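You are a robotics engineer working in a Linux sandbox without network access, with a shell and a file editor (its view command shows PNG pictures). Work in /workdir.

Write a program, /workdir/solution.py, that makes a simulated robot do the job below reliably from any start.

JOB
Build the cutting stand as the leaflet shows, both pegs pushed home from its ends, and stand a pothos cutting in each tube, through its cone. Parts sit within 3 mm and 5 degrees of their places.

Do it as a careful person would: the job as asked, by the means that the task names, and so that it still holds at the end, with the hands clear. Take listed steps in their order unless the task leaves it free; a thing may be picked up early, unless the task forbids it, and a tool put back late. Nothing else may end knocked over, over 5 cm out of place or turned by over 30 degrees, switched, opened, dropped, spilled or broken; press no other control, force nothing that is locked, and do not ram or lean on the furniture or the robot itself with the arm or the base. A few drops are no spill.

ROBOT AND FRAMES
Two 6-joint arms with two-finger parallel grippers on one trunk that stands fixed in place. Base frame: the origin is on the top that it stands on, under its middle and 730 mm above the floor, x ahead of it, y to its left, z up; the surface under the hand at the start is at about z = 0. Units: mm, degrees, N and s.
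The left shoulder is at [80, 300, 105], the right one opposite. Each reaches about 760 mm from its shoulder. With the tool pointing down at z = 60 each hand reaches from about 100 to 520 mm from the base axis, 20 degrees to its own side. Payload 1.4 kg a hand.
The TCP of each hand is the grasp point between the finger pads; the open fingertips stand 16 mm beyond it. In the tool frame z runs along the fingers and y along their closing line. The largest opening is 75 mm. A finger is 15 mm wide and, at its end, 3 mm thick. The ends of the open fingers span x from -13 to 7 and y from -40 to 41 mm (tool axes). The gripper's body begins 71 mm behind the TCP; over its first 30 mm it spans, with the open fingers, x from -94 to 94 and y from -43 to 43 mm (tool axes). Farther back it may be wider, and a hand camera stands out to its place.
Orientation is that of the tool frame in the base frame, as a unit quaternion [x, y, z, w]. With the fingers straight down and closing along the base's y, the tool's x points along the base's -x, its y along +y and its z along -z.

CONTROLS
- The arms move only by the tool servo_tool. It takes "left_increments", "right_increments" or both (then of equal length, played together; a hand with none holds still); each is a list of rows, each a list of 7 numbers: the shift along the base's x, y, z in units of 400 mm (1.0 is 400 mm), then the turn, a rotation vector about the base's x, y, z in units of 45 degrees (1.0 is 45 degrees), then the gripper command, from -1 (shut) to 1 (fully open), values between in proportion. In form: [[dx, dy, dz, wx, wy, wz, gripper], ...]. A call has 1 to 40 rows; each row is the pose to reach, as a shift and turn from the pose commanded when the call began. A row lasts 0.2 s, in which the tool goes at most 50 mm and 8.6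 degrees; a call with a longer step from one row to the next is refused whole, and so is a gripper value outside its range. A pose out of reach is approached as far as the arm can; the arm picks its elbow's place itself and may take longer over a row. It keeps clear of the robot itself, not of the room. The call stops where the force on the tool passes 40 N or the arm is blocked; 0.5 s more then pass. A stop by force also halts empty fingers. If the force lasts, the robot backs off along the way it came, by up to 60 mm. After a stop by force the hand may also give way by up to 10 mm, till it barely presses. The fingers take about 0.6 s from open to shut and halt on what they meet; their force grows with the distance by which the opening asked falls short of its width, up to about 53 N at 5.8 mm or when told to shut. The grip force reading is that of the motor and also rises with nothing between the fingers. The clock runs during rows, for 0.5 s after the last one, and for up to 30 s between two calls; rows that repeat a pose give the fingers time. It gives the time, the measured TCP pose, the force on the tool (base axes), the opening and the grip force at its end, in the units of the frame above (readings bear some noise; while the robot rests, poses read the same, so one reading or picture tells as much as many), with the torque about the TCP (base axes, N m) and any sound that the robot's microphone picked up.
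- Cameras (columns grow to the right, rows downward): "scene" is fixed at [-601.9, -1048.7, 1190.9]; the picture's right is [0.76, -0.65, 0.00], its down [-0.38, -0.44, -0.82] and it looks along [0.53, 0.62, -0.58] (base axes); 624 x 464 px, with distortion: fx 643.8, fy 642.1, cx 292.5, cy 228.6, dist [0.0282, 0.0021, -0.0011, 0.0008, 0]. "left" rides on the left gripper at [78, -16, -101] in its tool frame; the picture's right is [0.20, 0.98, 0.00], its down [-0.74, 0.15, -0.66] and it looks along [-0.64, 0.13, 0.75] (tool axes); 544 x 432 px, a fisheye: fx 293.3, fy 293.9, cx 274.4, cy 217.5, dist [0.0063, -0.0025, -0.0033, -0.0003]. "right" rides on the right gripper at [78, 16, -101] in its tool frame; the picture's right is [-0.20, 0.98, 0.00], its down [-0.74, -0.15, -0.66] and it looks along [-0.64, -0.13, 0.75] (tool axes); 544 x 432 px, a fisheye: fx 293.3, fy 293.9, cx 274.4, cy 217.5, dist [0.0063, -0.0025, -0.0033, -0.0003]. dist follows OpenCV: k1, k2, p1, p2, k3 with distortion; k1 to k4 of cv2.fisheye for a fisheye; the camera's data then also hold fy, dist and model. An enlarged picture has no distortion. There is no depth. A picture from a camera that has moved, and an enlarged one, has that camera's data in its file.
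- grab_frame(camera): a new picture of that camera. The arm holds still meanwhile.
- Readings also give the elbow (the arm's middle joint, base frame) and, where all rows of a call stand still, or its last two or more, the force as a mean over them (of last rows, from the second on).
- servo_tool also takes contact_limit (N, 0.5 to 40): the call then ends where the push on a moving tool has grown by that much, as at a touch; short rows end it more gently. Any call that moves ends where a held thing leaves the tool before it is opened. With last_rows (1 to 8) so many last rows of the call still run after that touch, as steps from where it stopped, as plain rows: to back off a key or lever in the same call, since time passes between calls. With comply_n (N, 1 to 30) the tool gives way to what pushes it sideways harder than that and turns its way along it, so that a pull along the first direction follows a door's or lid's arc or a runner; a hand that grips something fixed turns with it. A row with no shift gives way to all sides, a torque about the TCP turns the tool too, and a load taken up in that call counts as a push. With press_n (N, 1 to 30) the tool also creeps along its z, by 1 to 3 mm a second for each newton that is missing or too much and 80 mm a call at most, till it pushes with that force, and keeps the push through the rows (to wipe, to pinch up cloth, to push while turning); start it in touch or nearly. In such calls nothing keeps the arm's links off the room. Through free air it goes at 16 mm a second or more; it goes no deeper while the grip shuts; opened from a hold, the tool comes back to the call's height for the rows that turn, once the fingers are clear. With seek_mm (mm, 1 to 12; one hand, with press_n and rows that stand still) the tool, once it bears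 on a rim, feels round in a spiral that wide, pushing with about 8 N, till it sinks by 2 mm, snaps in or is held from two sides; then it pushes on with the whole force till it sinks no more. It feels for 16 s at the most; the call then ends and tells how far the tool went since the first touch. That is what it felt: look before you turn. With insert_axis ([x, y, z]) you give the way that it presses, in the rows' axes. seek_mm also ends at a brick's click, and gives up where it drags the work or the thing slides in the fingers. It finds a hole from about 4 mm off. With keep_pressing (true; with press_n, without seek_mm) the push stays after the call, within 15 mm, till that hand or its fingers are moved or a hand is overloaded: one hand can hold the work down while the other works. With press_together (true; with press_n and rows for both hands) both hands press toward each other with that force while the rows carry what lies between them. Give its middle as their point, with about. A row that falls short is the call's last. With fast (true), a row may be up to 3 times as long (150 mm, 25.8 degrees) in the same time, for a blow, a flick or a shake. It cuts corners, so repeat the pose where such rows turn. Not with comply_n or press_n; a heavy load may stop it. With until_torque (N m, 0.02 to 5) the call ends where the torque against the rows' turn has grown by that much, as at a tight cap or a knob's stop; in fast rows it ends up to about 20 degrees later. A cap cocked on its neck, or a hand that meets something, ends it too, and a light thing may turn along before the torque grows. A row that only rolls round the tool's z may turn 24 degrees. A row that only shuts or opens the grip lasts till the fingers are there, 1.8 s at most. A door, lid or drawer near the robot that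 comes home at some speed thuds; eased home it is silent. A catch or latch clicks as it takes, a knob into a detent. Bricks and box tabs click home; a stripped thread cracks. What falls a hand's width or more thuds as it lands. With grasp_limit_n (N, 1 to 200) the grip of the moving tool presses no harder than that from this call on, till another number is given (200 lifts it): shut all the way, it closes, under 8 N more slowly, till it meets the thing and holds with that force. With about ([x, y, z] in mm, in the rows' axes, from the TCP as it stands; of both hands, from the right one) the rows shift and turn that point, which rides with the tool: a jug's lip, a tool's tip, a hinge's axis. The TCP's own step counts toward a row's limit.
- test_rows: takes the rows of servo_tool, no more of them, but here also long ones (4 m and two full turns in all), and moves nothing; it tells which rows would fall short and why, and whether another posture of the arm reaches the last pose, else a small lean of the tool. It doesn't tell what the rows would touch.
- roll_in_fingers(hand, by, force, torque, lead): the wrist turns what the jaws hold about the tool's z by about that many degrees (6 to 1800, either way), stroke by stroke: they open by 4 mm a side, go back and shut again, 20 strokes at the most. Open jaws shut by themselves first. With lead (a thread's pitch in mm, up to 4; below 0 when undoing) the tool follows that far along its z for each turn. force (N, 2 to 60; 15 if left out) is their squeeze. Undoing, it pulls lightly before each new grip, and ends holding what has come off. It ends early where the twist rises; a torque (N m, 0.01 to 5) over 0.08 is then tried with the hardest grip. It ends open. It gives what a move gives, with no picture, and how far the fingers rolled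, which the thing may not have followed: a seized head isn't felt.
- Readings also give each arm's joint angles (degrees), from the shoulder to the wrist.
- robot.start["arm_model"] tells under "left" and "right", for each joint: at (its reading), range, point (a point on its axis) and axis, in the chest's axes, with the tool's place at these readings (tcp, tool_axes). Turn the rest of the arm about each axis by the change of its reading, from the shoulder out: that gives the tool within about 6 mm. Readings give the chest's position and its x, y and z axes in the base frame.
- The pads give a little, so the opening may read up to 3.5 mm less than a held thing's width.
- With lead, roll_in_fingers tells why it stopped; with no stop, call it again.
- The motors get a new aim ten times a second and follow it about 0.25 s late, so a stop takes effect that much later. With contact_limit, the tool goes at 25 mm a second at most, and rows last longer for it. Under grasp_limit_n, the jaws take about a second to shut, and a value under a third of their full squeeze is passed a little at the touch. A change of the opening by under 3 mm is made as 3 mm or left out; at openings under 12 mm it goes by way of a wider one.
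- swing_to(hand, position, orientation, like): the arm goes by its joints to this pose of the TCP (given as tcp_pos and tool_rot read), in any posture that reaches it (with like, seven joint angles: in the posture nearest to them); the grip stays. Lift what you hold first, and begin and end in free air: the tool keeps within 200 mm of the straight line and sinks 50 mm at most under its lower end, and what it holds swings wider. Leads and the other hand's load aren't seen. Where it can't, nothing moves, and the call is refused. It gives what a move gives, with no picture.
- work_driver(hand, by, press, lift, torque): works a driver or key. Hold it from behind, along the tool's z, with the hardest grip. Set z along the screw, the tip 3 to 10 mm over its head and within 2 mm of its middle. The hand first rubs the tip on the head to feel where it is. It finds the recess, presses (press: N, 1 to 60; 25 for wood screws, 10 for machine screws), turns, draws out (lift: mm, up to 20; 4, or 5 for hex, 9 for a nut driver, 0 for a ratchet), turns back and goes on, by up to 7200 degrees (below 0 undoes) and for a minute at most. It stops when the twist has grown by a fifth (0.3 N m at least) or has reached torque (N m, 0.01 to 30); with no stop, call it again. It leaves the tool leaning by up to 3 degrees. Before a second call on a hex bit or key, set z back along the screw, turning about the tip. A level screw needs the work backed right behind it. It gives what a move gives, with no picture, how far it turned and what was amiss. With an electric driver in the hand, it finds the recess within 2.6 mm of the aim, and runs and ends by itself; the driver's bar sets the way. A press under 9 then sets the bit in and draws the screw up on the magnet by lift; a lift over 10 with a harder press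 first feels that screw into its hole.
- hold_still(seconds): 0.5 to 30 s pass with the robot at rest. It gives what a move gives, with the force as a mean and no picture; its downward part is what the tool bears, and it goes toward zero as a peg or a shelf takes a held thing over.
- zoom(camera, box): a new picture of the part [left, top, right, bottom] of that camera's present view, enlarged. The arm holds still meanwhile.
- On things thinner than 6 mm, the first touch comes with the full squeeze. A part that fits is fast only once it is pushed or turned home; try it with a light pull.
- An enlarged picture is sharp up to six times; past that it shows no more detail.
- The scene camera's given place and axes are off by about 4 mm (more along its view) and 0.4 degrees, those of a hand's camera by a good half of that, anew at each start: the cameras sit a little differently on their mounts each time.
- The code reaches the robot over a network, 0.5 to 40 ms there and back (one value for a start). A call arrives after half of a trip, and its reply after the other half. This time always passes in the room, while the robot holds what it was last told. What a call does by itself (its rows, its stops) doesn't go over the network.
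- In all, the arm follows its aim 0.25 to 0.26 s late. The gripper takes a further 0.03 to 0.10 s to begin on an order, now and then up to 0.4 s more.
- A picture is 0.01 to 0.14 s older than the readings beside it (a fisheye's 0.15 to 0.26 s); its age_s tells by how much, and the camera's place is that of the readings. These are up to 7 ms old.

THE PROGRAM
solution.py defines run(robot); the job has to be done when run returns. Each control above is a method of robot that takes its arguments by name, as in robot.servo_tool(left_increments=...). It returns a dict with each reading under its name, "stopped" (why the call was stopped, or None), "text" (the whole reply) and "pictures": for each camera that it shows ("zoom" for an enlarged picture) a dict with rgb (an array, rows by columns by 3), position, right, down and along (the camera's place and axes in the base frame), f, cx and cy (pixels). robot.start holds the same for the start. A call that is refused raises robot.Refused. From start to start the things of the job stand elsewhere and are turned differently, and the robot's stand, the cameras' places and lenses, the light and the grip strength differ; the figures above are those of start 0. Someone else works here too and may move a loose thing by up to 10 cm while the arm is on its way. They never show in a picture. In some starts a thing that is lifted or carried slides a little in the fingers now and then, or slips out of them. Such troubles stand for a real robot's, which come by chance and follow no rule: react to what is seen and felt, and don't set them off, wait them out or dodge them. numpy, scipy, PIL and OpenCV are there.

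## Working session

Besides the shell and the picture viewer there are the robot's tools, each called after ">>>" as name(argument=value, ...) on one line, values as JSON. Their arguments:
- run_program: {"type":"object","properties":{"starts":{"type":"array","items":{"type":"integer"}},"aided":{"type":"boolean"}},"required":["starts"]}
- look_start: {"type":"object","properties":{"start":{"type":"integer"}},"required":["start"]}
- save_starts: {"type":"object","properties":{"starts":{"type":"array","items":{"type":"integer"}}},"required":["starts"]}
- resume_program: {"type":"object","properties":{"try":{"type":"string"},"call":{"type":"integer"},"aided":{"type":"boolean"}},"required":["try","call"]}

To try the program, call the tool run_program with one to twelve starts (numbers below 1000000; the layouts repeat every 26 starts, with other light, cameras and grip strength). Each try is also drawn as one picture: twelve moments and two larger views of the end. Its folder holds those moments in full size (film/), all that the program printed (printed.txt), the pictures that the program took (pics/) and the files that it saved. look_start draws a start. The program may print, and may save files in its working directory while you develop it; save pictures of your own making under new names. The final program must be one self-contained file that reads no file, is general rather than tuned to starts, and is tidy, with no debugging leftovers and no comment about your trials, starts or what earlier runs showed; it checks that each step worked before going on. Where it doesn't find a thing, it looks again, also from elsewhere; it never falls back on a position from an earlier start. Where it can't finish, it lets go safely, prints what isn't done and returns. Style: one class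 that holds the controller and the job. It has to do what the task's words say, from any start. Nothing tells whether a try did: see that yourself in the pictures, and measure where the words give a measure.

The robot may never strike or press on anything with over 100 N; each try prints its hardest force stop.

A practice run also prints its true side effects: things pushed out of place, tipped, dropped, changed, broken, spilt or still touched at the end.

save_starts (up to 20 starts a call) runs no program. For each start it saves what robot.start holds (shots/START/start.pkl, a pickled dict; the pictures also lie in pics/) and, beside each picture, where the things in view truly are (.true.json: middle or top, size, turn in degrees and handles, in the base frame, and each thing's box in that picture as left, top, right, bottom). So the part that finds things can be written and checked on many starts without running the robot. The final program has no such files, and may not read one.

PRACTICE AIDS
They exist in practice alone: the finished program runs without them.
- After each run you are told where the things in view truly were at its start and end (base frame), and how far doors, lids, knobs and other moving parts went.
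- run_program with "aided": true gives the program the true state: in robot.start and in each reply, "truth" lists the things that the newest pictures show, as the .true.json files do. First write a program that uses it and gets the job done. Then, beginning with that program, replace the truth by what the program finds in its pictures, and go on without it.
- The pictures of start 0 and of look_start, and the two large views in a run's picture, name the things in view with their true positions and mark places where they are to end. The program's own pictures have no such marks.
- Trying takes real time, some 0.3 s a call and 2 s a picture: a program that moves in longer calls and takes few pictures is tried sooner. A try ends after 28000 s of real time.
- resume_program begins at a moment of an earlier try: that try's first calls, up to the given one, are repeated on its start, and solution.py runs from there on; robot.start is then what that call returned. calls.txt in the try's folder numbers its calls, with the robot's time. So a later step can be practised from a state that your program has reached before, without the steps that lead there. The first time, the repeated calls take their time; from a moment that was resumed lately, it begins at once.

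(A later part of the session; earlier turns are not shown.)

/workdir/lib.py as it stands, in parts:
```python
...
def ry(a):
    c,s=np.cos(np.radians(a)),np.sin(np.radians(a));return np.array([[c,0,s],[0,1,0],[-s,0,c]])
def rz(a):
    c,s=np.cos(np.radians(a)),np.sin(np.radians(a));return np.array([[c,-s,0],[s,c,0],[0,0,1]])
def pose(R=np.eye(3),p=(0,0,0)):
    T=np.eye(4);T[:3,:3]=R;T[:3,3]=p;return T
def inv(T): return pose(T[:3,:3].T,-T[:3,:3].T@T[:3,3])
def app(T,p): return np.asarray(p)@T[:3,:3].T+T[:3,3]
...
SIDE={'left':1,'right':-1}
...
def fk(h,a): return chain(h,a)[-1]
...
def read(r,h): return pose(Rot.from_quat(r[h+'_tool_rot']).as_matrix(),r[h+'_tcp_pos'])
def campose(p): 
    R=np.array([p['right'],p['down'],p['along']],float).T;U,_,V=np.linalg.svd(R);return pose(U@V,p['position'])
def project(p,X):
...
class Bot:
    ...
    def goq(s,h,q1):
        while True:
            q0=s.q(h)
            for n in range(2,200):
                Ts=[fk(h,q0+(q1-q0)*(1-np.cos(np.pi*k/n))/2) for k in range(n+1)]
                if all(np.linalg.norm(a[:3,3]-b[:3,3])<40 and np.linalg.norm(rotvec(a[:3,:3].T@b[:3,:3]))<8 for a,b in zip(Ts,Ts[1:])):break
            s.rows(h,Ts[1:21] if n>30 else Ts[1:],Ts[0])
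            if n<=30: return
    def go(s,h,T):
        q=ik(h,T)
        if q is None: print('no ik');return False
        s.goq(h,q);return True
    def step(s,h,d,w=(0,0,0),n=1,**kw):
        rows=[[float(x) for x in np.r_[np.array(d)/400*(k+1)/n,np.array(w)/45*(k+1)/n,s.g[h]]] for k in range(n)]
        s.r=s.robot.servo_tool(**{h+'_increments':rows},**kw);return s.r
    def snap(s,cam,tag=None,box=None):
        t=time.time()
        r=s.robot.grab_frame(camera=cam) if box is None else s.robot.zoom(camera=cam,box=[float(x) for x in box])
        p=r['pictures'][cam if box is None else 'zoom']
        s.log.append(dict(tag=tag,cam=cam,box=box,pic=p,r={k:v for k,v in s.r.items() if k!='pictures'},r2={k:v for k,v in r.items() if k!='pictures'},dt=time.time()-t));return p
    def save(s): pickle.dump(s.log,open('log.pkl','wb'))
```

```bash
cd /workdir; ls runs/005_start9 runs/005_start9/pics; head -78 runs/005_start9/printed.txt | cut -c1-200; sed -n 78,90p runs/005_start9/printed.txt | cut -c1-300;  python3 -c "
import cv2,numpy as np,glob
F=sorted(glob.glob('runs/005_start9/pics/*.png'))[3:];print(F)
I=[cv2.imread(f) for f in F]
cv2.imwrite('tmp/a.png',np.hstack([cv2.copyMakeBorder(I[0],0,112,0,0,0),I[3],I[6]]))"
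```

```text
runs/005_start9:
calls.txt
film
film.png
log.pkl
pics
printed.txt
solution.py

runs/005_start9/pics:
000_left.json
000_left.png
000_right.json
000_right.png
000_scene.json
000_scene.png
081_right.json
081_right.png
082_right.json
082_right.png
083_right.json
083_right.png
084_zoom.json
084_zoom.png
085_zoom.json
085_zoom.png
086_zoom.json
086_zoom.png
087_zoom.json
087_zoom.png
088_zoom.json
088_zoom.png
089_scene.json
089_scene.png
/workdir/runs/005_start9 2
left [-0.5 25.2 76.5 79.2  0.2 -0.7] [-0.52 25.27 76.38 79.27  0.24 -0.74] [-0.21  0.24 -0.13] [[0.2036, -0.7379, -0.6435, 78.7761], [0.979, 0.1539, 0.1333, -15.292], [0.0007, -0.6572, 0.7538, -100.29
right [ 0.5 26.3 73.7 81.7 -0.4  0.6] [ 0.47 26.4  73.62 81.82 -0.48  0.58] [ 0.13 -0.03  0.14] [[-0.2006, -0.7384, -0.6439, 77.7612], [0.9797, -0.1497, -0.1336, 16.2551], [0.0022, -0.6576, 0.7534, -9
[ 331.  -150.2  148.8] [28.8  0.1 98.9 61.8 -0.1  0.1]
0 0 [-0.1  0.2 -0.1] [0.09 0.02 0.13] [0.1 0.1 0.  0.  0.  0. ] [1.0, 0.3, 0.2] 3.0
0 0 [ 0.   0.  -0.1] [0. 0. 0.] [ 0.  -0.1  0.   0.   0.   0. ] [2.0, -0.2, 1.3] 3.7
0 1 [0.  0.1 0. ] [0. 0. 0.] [0. 0. 0. 0. 0. 0.] [0.6, 0.2, 0.3] 4.4
0 1 [ 0.1 -0.2  0. ] [-0.02 -0.    0.11] [-0.1  0.1  0.   0.  -0.1  0. ] [1.0, 0.5, 0.9] 5.2
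0 1 [ 0.9 -0.1 -0.2] [ 0.07 -0.21 -0.12] [ 0.   0.   0.  -0.2  0.  -0.1] [1.2, -0.4, 0.3] 5.9
0 1 [0.1 0.1 0. ] [-0.03  0.11  0.  ] [0.  0.  0.  0.  0.1 0. ] [0.0, -0.1, -0.7] 6.6
0 1 [ 0.1 -0.3  0. ] [-0.11 -0.03 -0.02] [-0.1  0.   0.   0.  -0.1 -0.1] [0.6, -1.0, -1.3] 7.3
0 1 [ 0.3 -0.3  0. ] [ 0.14 -0.08  0.01] [0. 0. 0. 0. 0. 0.] [-0.1, 0.0, -0.8] 8.1
0 -1 [-0.2  0.3  0.1] [-0.01 -0.02  0.14] [ 0.   0.  -0.1  0.   0.   0. ] [-0.4, -0.6, -0.5] 8.8
0 -1 [ 0.2 -0.3  0.2] [ 0.01  0.02 -0.14] [-0.1  0.   0.   0.   0.  -0.1] [-0.2, 0.2, -0.3] 9.5
0 -1 [-0.2  0.2  0. ] [-0.01 -0.02  0.14] [0.1 0.  0.1 0.  0.  0. ] [0.7, 0.3, -0.1] 10.2
0 -1 [-0.5  0.5  0. ] [-0.02 -0.    0.11] [ 0.1 -0.1  0.   0.   0.1  0.1] [1.2, 0.6, 0.6] 11.0
0 -1 [0. 0. 0.] [0. 0. 0.] [0. 0. 0. 0. 0. 0.] [0.7, -0.7, 0.9] 11.7
0 -1 [-0.4  0.  -0.1] [0. 0. 0.] [0.1 0.  0.1 0.  0.  0. ] [1.8, 0.9, 1.3] 12.4
0 0.3 [0. 0. 0.] [0. 0. 0.] [0. 0. 0. 0. 0. 0.] [1.7, 0.1, 0.9] 13.1
0 0.3 [0. 0. 0.] [0. 0. 0.] [0. 0. 0. 0. 0. 0.] [1.8, 0.9, 1.0] 13.9
0 0.3 [ 0.   0.1 -0.1] [0. 0. 0.] [0. 0. 0. 0. 0. 0.] [0.6, -0.3, 1.4] 14.6
0 0.3 [0. 0. 0.] [0. 0. 0.] [0. 0. 0. 0. 0. 0.] [1.1, -0.2, 0.5] 15.3
0 0.3 [ 0.  -0.1  0. ] [0. 0. 0.] [0. 0. 0. 0. 0. 0.] [0.8, 0.6, -0.9] 16.0
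0 5 [ 0.8 -0.9 -0.2] [ 0.03  0.03 -0.25] [-0.3  0.   0.   0.  -0.1 -0.1] [-0.5, -0.1, -1.6] 16.8
0 -5 [-0.8  0.7  0.2] [-0.03 -0.03  0.25] [ 0.3  0.   0.  -0.1  0.1  0.1] [1.6, 0.9, 1.1] 17.5
0 10 [ 5.1 -0.6 -0.1] [-0.13 -0.03  0.09] [-0.5  0.9 -0.9  0.1 -0.1 -0.6] [-2.4, -0.6, -1.6] 18.2
0 -10 [-3.2  0.4 -1.8] [-0.14  0.08 -0.01] [ 0.3 -0.5  0.8 -0.2  0.1  0.2] [2.7, 0.7, 1.9] 18.9
1 0 [0. 0. 0.] [0.06 0.13 0.13] [0. 0. 0. 0. 0. 0.] [1.3, 0.4, 1.0] 19.6
1 0 [-0.1 -0.1 -0.1] [0. 0. 0.] [0. 0. 0. 0. 0. 0.] [1.7, 0.1, 0.1] 20.4
1 1 [-0.6  0.7  0.2] [0. 0. 0.] [0.1 0.  0.  0.  0.  0.2] [1.4, 0.6, -0.5] 21.1
1 1 [-0.1  0.7 -0.1] [0. 0. 0.] [0.2 0.  0.  0.  0.  0. ] [0.7, -0.4, -0.1] 21.8
1 1 [-0.6  0.8  0.2] [0.11 0.03 0.02] [0.1 0.  0.  0.  0.  0.1] [0.6, -1.2, -0.5] 22.5
1 1 [-0.7  1.   0. ] [0. 0. 0.] [0.2 0.  0.  0.  0.  0.3] [1.4, -0.2, 0.2] 23.3
1 1 [-0.1  0.6 -0.2] [0. 0. 0.] [0.2 0.  0.  0.  0.  0.1] [0.6, 0.2, -0.4] 24.0
1 1 [-0.6  1.2  0.2] [0. 0. 0.] [0.2 0.  0.  0.  0.1 0.2] [0.6, 0.0, -0.7] 24.7
1 -1 [ 0.  -0.1  0. ] [0.09 0.02 0.13] [-0.1  0.   0.   0.   0.  -0.1] [0.6, 0.4, -0.1] 25.4
1 -1 [ 0.1 -0.1  0. ] [0. 0. 0.] [0. 0. 0. 0. 0. 0.] [0.1, -0.1, 0.2] 26.2
1 -1 [ 0.5 -0.8 -0.1] [ 0.02  0.01 -0.11] [-0.1  0.   0.   0.  -0.1  0. ] [0.8, 0.5, 1.3] 26.9
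1 -1 [ 0.2 -0.7  0.5] [ 0.05 -0.1  -0.11] [-0.2 -0.1  0.   0.   0.   0. ] [1.4, 0.3, -0.4] 27.6
1 -1 [ 0.2 -0.1 -0.1] [0. 0. 0.] [ 0.   0.1  0.   0.   0.  -0.1] [0.4, -0.7, 0.7] 28.3
1 -1 [-0.1 -0.1  0.3] [0. 0. 0.] [ 0.  -0.1  0.   0.   0.   0. ] [0.6, 1.0, -0.2] 29.1
1 0.3 [0. 0. 0.] [0. 0. 0.] [0. 0. 0. 0. 0. 0.] [0.7, 0.8, -0.2] 29.8
1 0.3 [0.  0.  0.1] [0. 0. 0.] [0. 0. 0. 0. 0. 0.] [0.6, 0.4, 0.5] 30.5
1 0.3 [0. 0. 0.] [0. 0. 0.] [0. 0. 0. 0. 0. 0.] [1.1, 0.7, 0.0] 31.2
1 0.3 [-0.1  0.2 -0.1] [-0.11 -0.03 -0.02] [0.1 0.  0.  0.  0.  0.1] [1.1, 0.9, -0.1] 32.0
1 0.3 [-0.1  0.   0. ] [0.11 0.03 0.02] [0. 0. 0. 0. 0. 0.] [0.6, 1.9, 1.2] 32.7
1 5 [-1.2  2.1  0.2] [-0.11 -0.03 -0.02] [0.5 0.  0.  0.  0.2 0.4] [-0.3, -1.3, -0.6] 33.4
1 -5 [ 0.8 -1.3  0.1] [ 0.03 -0.11 -0.  ] [-0.4  0.   0.   0.   0.  -0.2] [1.3, 0.6, -0.3] 34.1
1 10 [-1.4  5.3  1.7] [ 0.17 -0.19  0.01] [ 1.1  0.  -0.4  0.   0.3  0.9] [-1.0, -2.1, 0.0] 34.9
1 -10 [ 2.3 -4.3  0. ] [-0.17 -0.16 -0.15] [-0.9 -0.1  0.   0.  -0.2 -0.9] [2.2, 2.4, 1.3] 35.6
2 0 [ 0.4 -0.8  0. ] [ 0.02  0.   -0.11] [-0.1  0.   0.   0.   0.1  0. ] [0.6, 0.6, 0.4] 36.3
2 0 [ 0.  -0.1  0. ] [0. 0. 0.] [0. 0. 0. 0. 0. 0.] [0.8, 0.7, 0.3] 37.0
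2 1 [-0.2  0.   0.5] [ 0.01 -0.11  0.1 ] [0. 0. 0. 0. 0. 0.] [0.9, 0.5, -0.2] 37.8
2 1 [ 0.1 -0.2 -0.1] [-0.03  0.11  0.  ] [-0.1  0.   0.   0.1  0.   0. ] [-0.5, 0.1, -0.9] 38.5
2 1 [-0.1  0.2  0.1] [ 0.05 -0.1  -0.11] [0.1 0.  0.  0.  0.  0. ] [0.6, 0.0, -0.3] 39.2
2 1 [-0.2 -0.5  0.1] [-0.08  0.21  0.12] [-0.1  0.   0.   0.1  0.  -0.1] [-1.0, 1.1, -1.2] 39.9
2 1 [-0.2 -0.1  0.5] [0. 0. 0.] [ 0.   0.  -0.2  0.2  0.   0.1] [0.0, 1.0, -1.8] 40.6
2 1 [-0.3 -0.2  0.3] [-0.14  0.08 -0.01] [ 0.   0.   0.   0.2  0.  -0.1] [0.1, 0.6, -0.8] 41.4
2 -1 [0. 0. 0.] [0. 0. 0.] [0. 0. 0. 0. 0. 0.] [0.1, 1.2, -1.3] 42.1
2 -1 [0.1 0.  0. ] [0. 0. 0.] [0. 0. 0. 0. 0. 0.] [1.1, 1.2, 0.9] 42.8
2 -1 [0. 0. 0.] [0. 0. 0.] [0. 0. 0. 0. 0. 0.] [0.0, 0.4, -0.3] 43.5
2 -1 [ 0.  -0.1  0. ] [0. 0. 0.] [ 0.  -0.1  0.  -0.1  0.   0. ] [0.8, 0.8, 0.6] 44.3
2 -1 [-0.5 -0.1 -0.6] [0. 0. 0.] [0.  0.  0.1 0.  0.  0. ] [0.1, 0.8, 1.7] 45.0
2 -1 [-0.1 -0.2 -0.8] [-0.03  0.11  0.  ] [ 0.   0.   0.2 -0.1  0.   0. ] [0.8, 0.3, 0.0] 45.7
2 0.3 [ 0.  -0.1  0. ] [0. 0. 0.] [0. 0. 0. 0. 0. 0.] [0.7, 0.2, 0.8] 46.4
2 0.3 [ 0.  -0.1  0. ] [0. 0. 0.] [0.  0.1 0.  0.  0.  0. ] [-0.9, 0.6, -0.3] 47.2
2 0.3 [0. 0. 0.] [0. 0. 0.] [ 0.  -0.1  0.   0.   0.   0. ] [0.2, 0.7, -0.4] 47.9
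2 0.3 [0.1 0.  0. ] [0. 0. 0.] [0. 0. 0. 0. 0. 0.] [-0.2, 0.0, 0.4] 48.6
2 0.3 [0.  0.  0.1] [0. 0. 0.] [0. 0. 0. 0. 0. 0.] [-0.2, 0.8, -0.1] 49.3
2 5 [-0.2 -0.2  2.4] [0. 0. 0.] [-0.1  0.  -0.6  0.5  0.   0. ] [-0.4, 0.1, -1.0] 50.1
2 -5 [0.7 0.6 0.1] [ 0.17 -0.19  0.01] [ 0.1  0.   0.1 -0.2  0.   0. ] [2.0, 1.7, 0.8] 50.8
2 10 [-0.7 -0.6  6. ] [-0.03  0.11  0.  ] [ 0.   0.1 -1.4  1.5  0.   0. ] [-0.8, 0.3, -1.2] 51.5
2 -10 [ 0.5  0.6 -6.4] [ 0.03 -0.11 -0.  ] [ 0.  -0.1  1.5 -1.5  0.   0. ] [0.7, 0.6, 1.3] 52.2
real 38.61769938468933
real 2.6509385108947754
real 2.0219645500183105
taken
2.47 times; it has an f, cx and cy of its own
2.47 times; it has an f, cx and cy of its own
{'position': array([ 229.7, -185.1,  219.3]), 'right': array([-0.31,  0.95,  0.07]), 'down': array([0.49, 0.1 , 0.87]), 'along': array([ 0.82,  0.3 , -0.5 ]), 'f': 293.3, 'cx': 274.4, 'cy': 217.5, 'fy': 293.9, 'dist': array([ 0.01, -0.  , -0.  , -0.  ]), 'model': 'fisheye', 'age_s': 0.228} (432, 544
{'position': array([ 229.7, -185.1,  219.3]), 'right': array([-0.31,  0.95,  0.07]), 'down': array([0.49, 0.1 , 0.87]), 'along': array([ 0.82,  0.3 , -0.5 ]), 'f': 293.3, 'cx': 274.4, 'cy': 217.5, 'fy': 293.9, 'dist': array([ 0.01, -0.  , -0.  , -0.  ]), 'model': 'fisheye', 'age_s': 0.248} (432, 544
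{'position': array([ 229.7, -185.1,  219.3]), 'right': array([-0.31,  0.95,  0.07]), 'down': array([0.49, 0.1 , 0.87]), 'along': array([ 0.82,  0.3 , -0.5 ]), 'f': 293.3, 'cx': 274.4, 'cy': 217.5, 'fy': 293.9, 'dist': array([ 0.01, -0.  , -0.  , -0.  ]), 'model': 'fisheye', 'age_s': 0.234} (432, 544
{'position': array([ 229.7, -185.1,  219.3]), 'right': array([-0.31,  0.95,  0.07]), 'down': array([0.49, 0.1 , 0.87]), 'along': array([ 0.82,  0.3 , -0.5 ]), 'f': 724.4, 'cx': 278.8, 'cy': 376.6, 'age_s': 0.254} (544, 544, 3) 0.7122163772583008
{'position': array([ 229.7, -185.2,  219.3]), 'right': array([-0.31,  0.95,  0.07]), 'down': array([0.49, 0.1 , 0.87]), 'along': array([ 0.82,  0.3 , -0.5 ]), 'f': 724.4, 'cx': 278.8, 'cy': 376.6, 'age_s': 0.251} (544, 544, 3) 0.6587255001068115
{'position': array([ 229.7, -185.2,  219.3]), 'right': array([-0.31,  0.95,  0.07]), 'down': array([0.49, 0.1 , 0.87]), 'along': array([ 0.82,  0.3 , -0.5 ]), 'f': 724.4, 'cx': 278.8, 'cy': 376.6, 'age_s': 0.248} (544, 544, 3) 0.6509873867034912
{'position': array([ 229.7, -185.2,  219.3]), 'right': array([-0.31,  0.95,  0.07]), 'down': array([0.49, 0.1 , 0.87]), 'along': array([ 0.82,  0.3 , -0.5 ]), 'f': 126.8, 'cx': 271.8, 'cy': 271.8, 'age_s': 0.244} (544, 544, 3) 0.6485245227813721
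{'position': array([ 229.7, -185.2,  219.3]), 'right': array([-0.31,  0.95,  0.07]), 'down': array([0.49, 0.1 , 0.87]), 'along': array([ 0.82,  0.3 , -0.5 ]), 'f': 280.1, 'cx': 600.4, 'cy': 600.4, 'age_s': 0.231} (544, 544, 3) 0.640817403793335
{'position': array([-150.9,  -89.6, 1471.1]), 'right': array([ 0.13, -0.99,  0.  ]), 'down': array([-0.93, -0.12, -0.35]), 'along': array([ 0.35,  0.05, -0.94]), 'f': 637.8, 'cx': 292.5, 'cy': 228.6, 'fy': 636.1, 'dist': array([ 0.03,  0.  , -0.  ,  0.  ,  0.  ]), 'model': 'radial', 'age_s': 0.089} 
['runs/005_start9/pics/081_right.png', 'runs/005_start9/pics/082_right.png', 'runs/005_start9/pics/083_right.png', 'runs/005_start9/pics/084_zoom.png', 'runs/005_start9/pics/085_zoom.png', 'runs/005_start9/pics/086_zoom.png', 'runs/005_start9/pics/087_zoom.png', 'runs/005_start9/pics/088_zoom.png', 'runs/005_start9/pics/089_scene.png']
```

View /workdir/tmp/a.png

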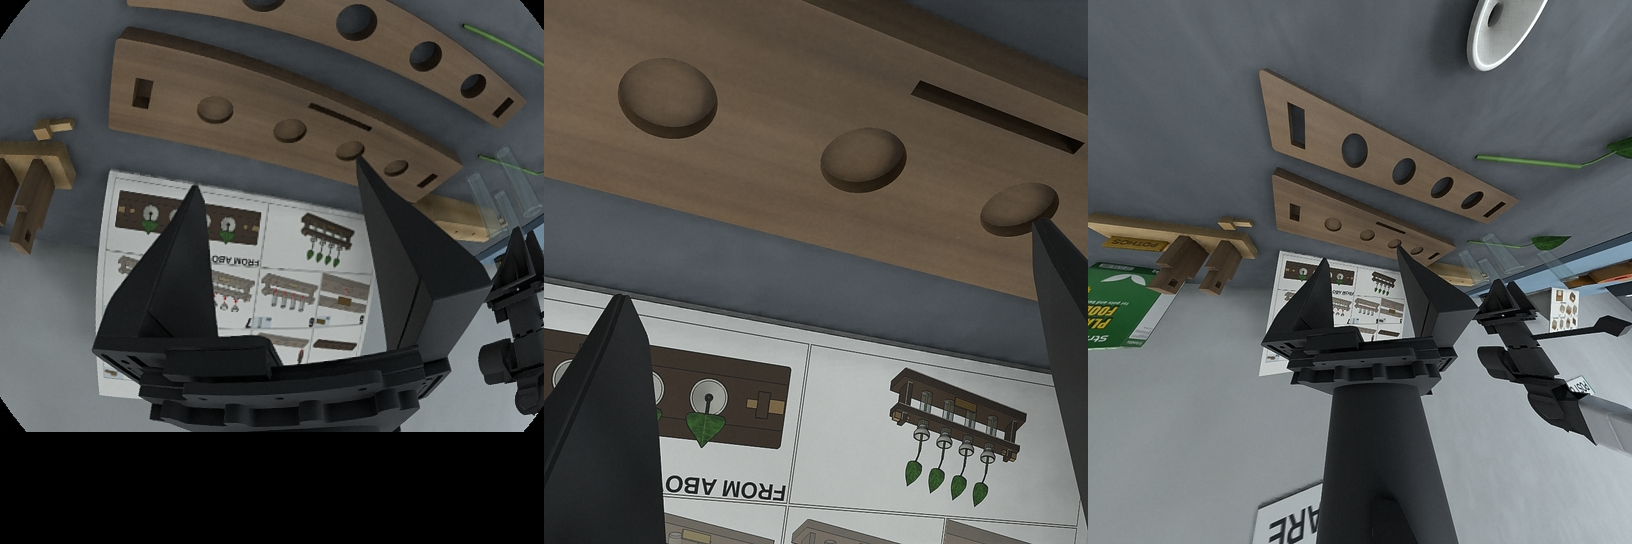

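```bash
cd /workdir && cat >> lib.py <<'E'
CAM={'left':pose(np.array([[0.2036,-0.7379,-0.6435],[0.979,0.1539,0.1333],[0.0007,-0.6572,0.7538]]),[78,-16,-101]),
     'right':pose(np.array([[-0.2006,-0.7384,-0.6439],[0.9797,-0.1497,-0.1336],[0.0022,-0.6576,0.7534]]),[78,16,-101])}
def boxof(base,C,pts,pad=8):
    uv=project(base,app(inv(C),pts));H,W=base['rgb'].shape[:2]
    lo=np.maximum(uv.min(0)-pad,0);hi=np.minimum(uv.max(0)+pad,[W,H]);return [lo[0],lo[1],hi[0],hi[1]]
def cube(c,s): return np.array([[i,j,k] for i in(-1,1) for j in(-1,1) for k in(-1,1)])*np.array(s)/2+c
E
cat > solution.py <<'E'
import sys,os
sys.path.insert(0,'/workdir')
from lib import *
def run(robot):
    b=Bot(robot);h='right';S=robot.start['pictures']['scene'];C=campose(S)
    for head,g in ((39,1),(-51,1),(-51,-1),(-141,-1),(-141,1)):
        b.g[h]=g
        b.go(h,pose(rz(head)@ry(180),[120,-560,150]) if head<0 else pose(rz(head)@ry(180),[300,-420,150]))
        b.step(h,[0,0,0],n=3)
        T=b.T(h)
        b.snap('scene',('big',head,g),boxof(S,C,app(T,cube([-20,0,-130],[200,200,300]))))
        b.snap('scene',('small',head,g),boxof(S,C,app(T,cube([-20,0,-40],[100,100,110])),2))
        b.snap(h,('own',head,g),[100,100,450,400])
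    b.save()
E
```

```text
(no output)
```

>>> run_program(starts=[15])

```text
start 15: the program ran to its end; ended at 19 s after 25 calls; force stops 0; side effects: none; picture: runs/006_start15/film.png
truly, at the start (base frame, mm): walnut base board middle [403.0, -56.0, 12.0], turned -90.0 degrees; walnut rail middle [309.0, -43.0, 8.0], turned -89.0 degrees; walnut upright middle [596.0, -325.0, 64.0], turned -104.0 degrees; locking peg middle [203.0, 208.0, 9.0], turned -41.0 degrees; walnut upright middle [582.0, -384.0, 64.0], turned -104.0 degrees; locking peg middle [278.0, -315.0, 9.0], turned -41.0 degrees; brass name plate middle [565.0, -457.0, 28.0], turned -104.0 degrees; glass tube middle [433.0, 476.0, 53.0], turned -37.0 degrees; ceramic cone middle [392.0, -312.0, 15.0], turned 159.0 degrees; pothos cutting middle [594.0, 438.0, 15.0], turned -51.0 degrees; glass tube middle [260.0, 478.0, 53.0], turned -51.0 degrees; ceramic cone middle [301.0, -384.0, 15.0], turned -154.0 degrees; pothos cutting middle [602.0, 263.0, 16.0], turned 115.0 degrees; glass tube middle [342.0, 196.0, 53.0], turned -44.0 degrees; ceramic cone middle [429.0, -539.0, 15.0], turned -11.0 degrees; pothos cutting middle [421.0, 303.0, 7.0], turned -11.0 degrees
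truly, at the end (base frame, mm): walnut base board middle [403.0, -56.0, 12.0], turned -90.0 degrees; walnut rail middle [309.0, -43.0, 8.0], turned -89.0 degrees; walnut upright middle [596.0, -325.0, 64.0], turned -104.0 degrees; locking peg middle [203.0, 208.0, 9.0], turned -41.0 degrees; walnut upright middle [582.0, -384.0, 64.0], turned -104.0 degrees; locking peg middle [278.0, -315.0, 9.0], turned -41.0 degrees; brass name plate middle [565.0, -457.0, 28.0], turned -104.0 degrees; glass tube middle [433.0, 476.0, 53.0], turned -37.0 degrees; ceramic cone middle [392.0, -312.0, 15.0], turned 159.0 degrees; pothos cutting middle [594.0, 438.0, 15.0], turned -51.0 degrees; glass tube middle [260.0, 478.0, 53.0], turned -51.0 degrees; ceramic cone middle [301.0, -384.0, 15.0], turned -154.0 degrees; pothos cutting middle [602.0, 263.0, 16.0], turned 115.0 degrees; glass tube middle [342.0, 196.0, 53.0], turned -44.0 degrees; ceramic cone middle [429.0, -539.0, 15.0], turned -11.0 degrees; pothos cutting middle [421.0, 303.0, 7.0], turned -11.0 degrees
```

```bash
cd /workdir && cat runs/006_start15/printed.txt; cat > tmp/g.py <<'E'
import sys;sys.path.insert(0,'/workdir')
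from lib import *
L=pickle.load(open('runs/006_start15/log.pkl','rb'))
rows=[[],[]]
for l in L:
    if l['tag'][0]=='own':continue
    p=l['pic'];T=read(l['r'],'right');im=(255*(p['rgb']/255.)**0.55).astype(np.uint8)[:,:,::-1].copy()
    M=inv(campose(p))@T
    for x in range(-100,101,20):
      for z in range(-240,21,20):
        X=[x,0,z] if l['tag'][1]==39 or l['tag'][1]==-141 else [0,x,z]
        # face-on grid
        X=[0,x,z] if l['tag'][1] in(39,-141) else [x,0,z]
        u=project(p,app(M,X))[0];cv2.circle(im,tuple(np.round(u).astype(int).tolist()),1 if (x or z) else 3,(0,0,255) if x%100 and z%100 else (0,255,255),-1)
    print(l['tag'],T[:3,3],im.shape,p['f'])
    rows[l['tag'][0]=='small'].append(im)
cv2.imwrite('tmp/a.png',np.vstack([np.hstack(r[:3]) for r in rows]))
E
python3 tmp/g.py
```

```text
('big', 39, 1) [ 301.2 -417.3  148.2] (458, 624, 3) 1277.2
('small', 39, 1) [ 301.2 -417.3  148.2] (458, 624, 3) 3347.5
('big', -51, 1) [ 118.9 -560.7  152.9] (458, 624, 3) 982.0
('small', -51, 1) [ 118.9 -560.7  152.9] (458, 624, 3) 2544.2
('big', -51, -1) [ 119.7 -560.9  150.8] (458, 624, 3) 978.4
('small', -51, -1) [ 119.7 -560.9  150.8] (458, 624, 3) 2520.3
('big', -141, -1) [ 120.3 -561.9  147.7] (458, 624, 3) 944.5
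('small', -141, -1) [ 120.3 -561.9  147.7] (458, 624, 3) 2425.6
('big', -141, 1) [ 120.6 -560.1  149.1] (458, 624, 3) 953.3
('small', -141, 1) [ 120.6 -560.1  149.1] (458, 624, 3) 2451.2
```

View /workdir/tmp/a.png

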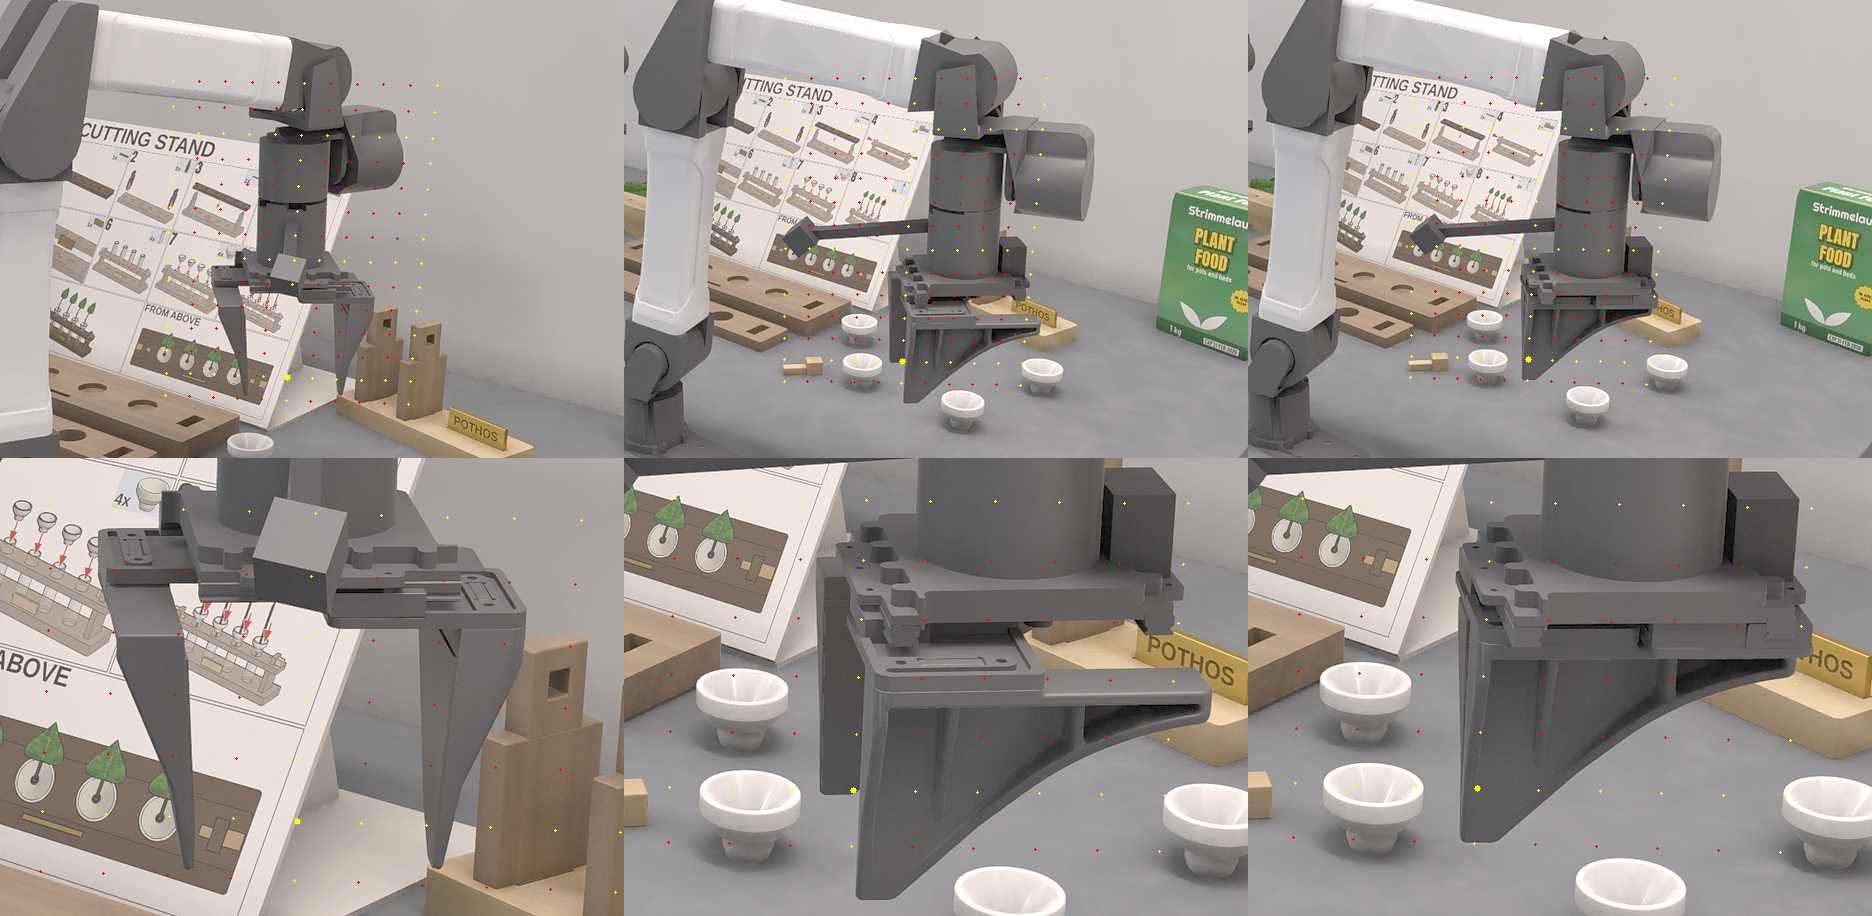

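```bash
cd /workdir && cat > solution.py <<'E'
import sys,os,json
sys.path.insert(0,'/workdir')
from lib import *
def run(robot):
    b=Bot(robot);S=robot.start['pictures']['scene'];C=campose(S)
    th={t['name']:t for t in robot.start['truth']['things']} if isinstance(robot.start['truth'],dict) else {t['name']:t for t in robot.start['truth']}
    t=th['walnut base board'];B=pose(rz(t['yaw']),t['centre'])
    rng=np.random.default_rng(1)
    park={h:np.array([SIDE[h]*20.,-20,70,75,0,0]) for h in SIDE}
    for h in SIDE: b.goq(h,park[h])
    for n,t in th.items():
        if n in('walnut base board','walnut rail'):
            T=pose(rz(t['yaw']),t['centre'])
            b.snap('scene',n,boxof(S,C,app(T,cube([0,0,0],t['size']))))
    hand=np.vstack([cube([-44,0,-35],[104,130,102]),cube([80,0,-105],[30,60,30]),cube([-70,0,-166],[150,70,70])])
    pts=app(B,[[x,y,12] for x in np.linspace(-200,200,9) for y in(-48,0,48)])
    for h in SIDE:
        Q=[]
        while len(Q)<30:
            q=rng.uniform([-80,-40,20,-40,-50,-110],[80,70,150,85,50,110]);T=fk(h,q);P=app(T,hand)
            if P[:,2].min()<135 or (P[:,0]-0.3*P[:,2]).max()>400 or (P[:,1]*SIDE[h]).min()<-170 or P[:,0].min()<170:continue
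            L=app(inv(T),pts);X=app(inv(T@CAM[h]),pts)
            d=L-CAM[h][:3,3];xs=78+d[:,0]/np.maximum(d[:,2],1e-3)*117
            ok=(X[:,2]>0)&(abs(X[:,0])<X[:,2]*1.2)&(abs(X[:,1])<X[:,2]*.85)&(xs>0)
            if ok.mean()>.8 and np.linalg.norm(X,axis=1).mean()<430:Q.append(q)
        cur=b.q(h)
        while Q:
            i=int(np.argmin([np.abs(q-cur).max() for q in Q]));q=Q.pop(i)
            if min(app(fk(h,cur+(q-cur)*s),hand)[:,2].min() for s in np.linspace(0,1,9))<120: continue
            cur=q;b.goq(h,q);b.step(h,[0,0,0],n=2)
            b.snap(h,'view',boxof(robot.start['pictures'][h],b.T(h)@CAM[h],pts,25))
            print(h,q,b.q(h)-q,b.r['stopped'],[k for k in b.r if 'reach' in k])
        b.goq(h,park[h])
    b.save()
E
```

```text
(no output)
```

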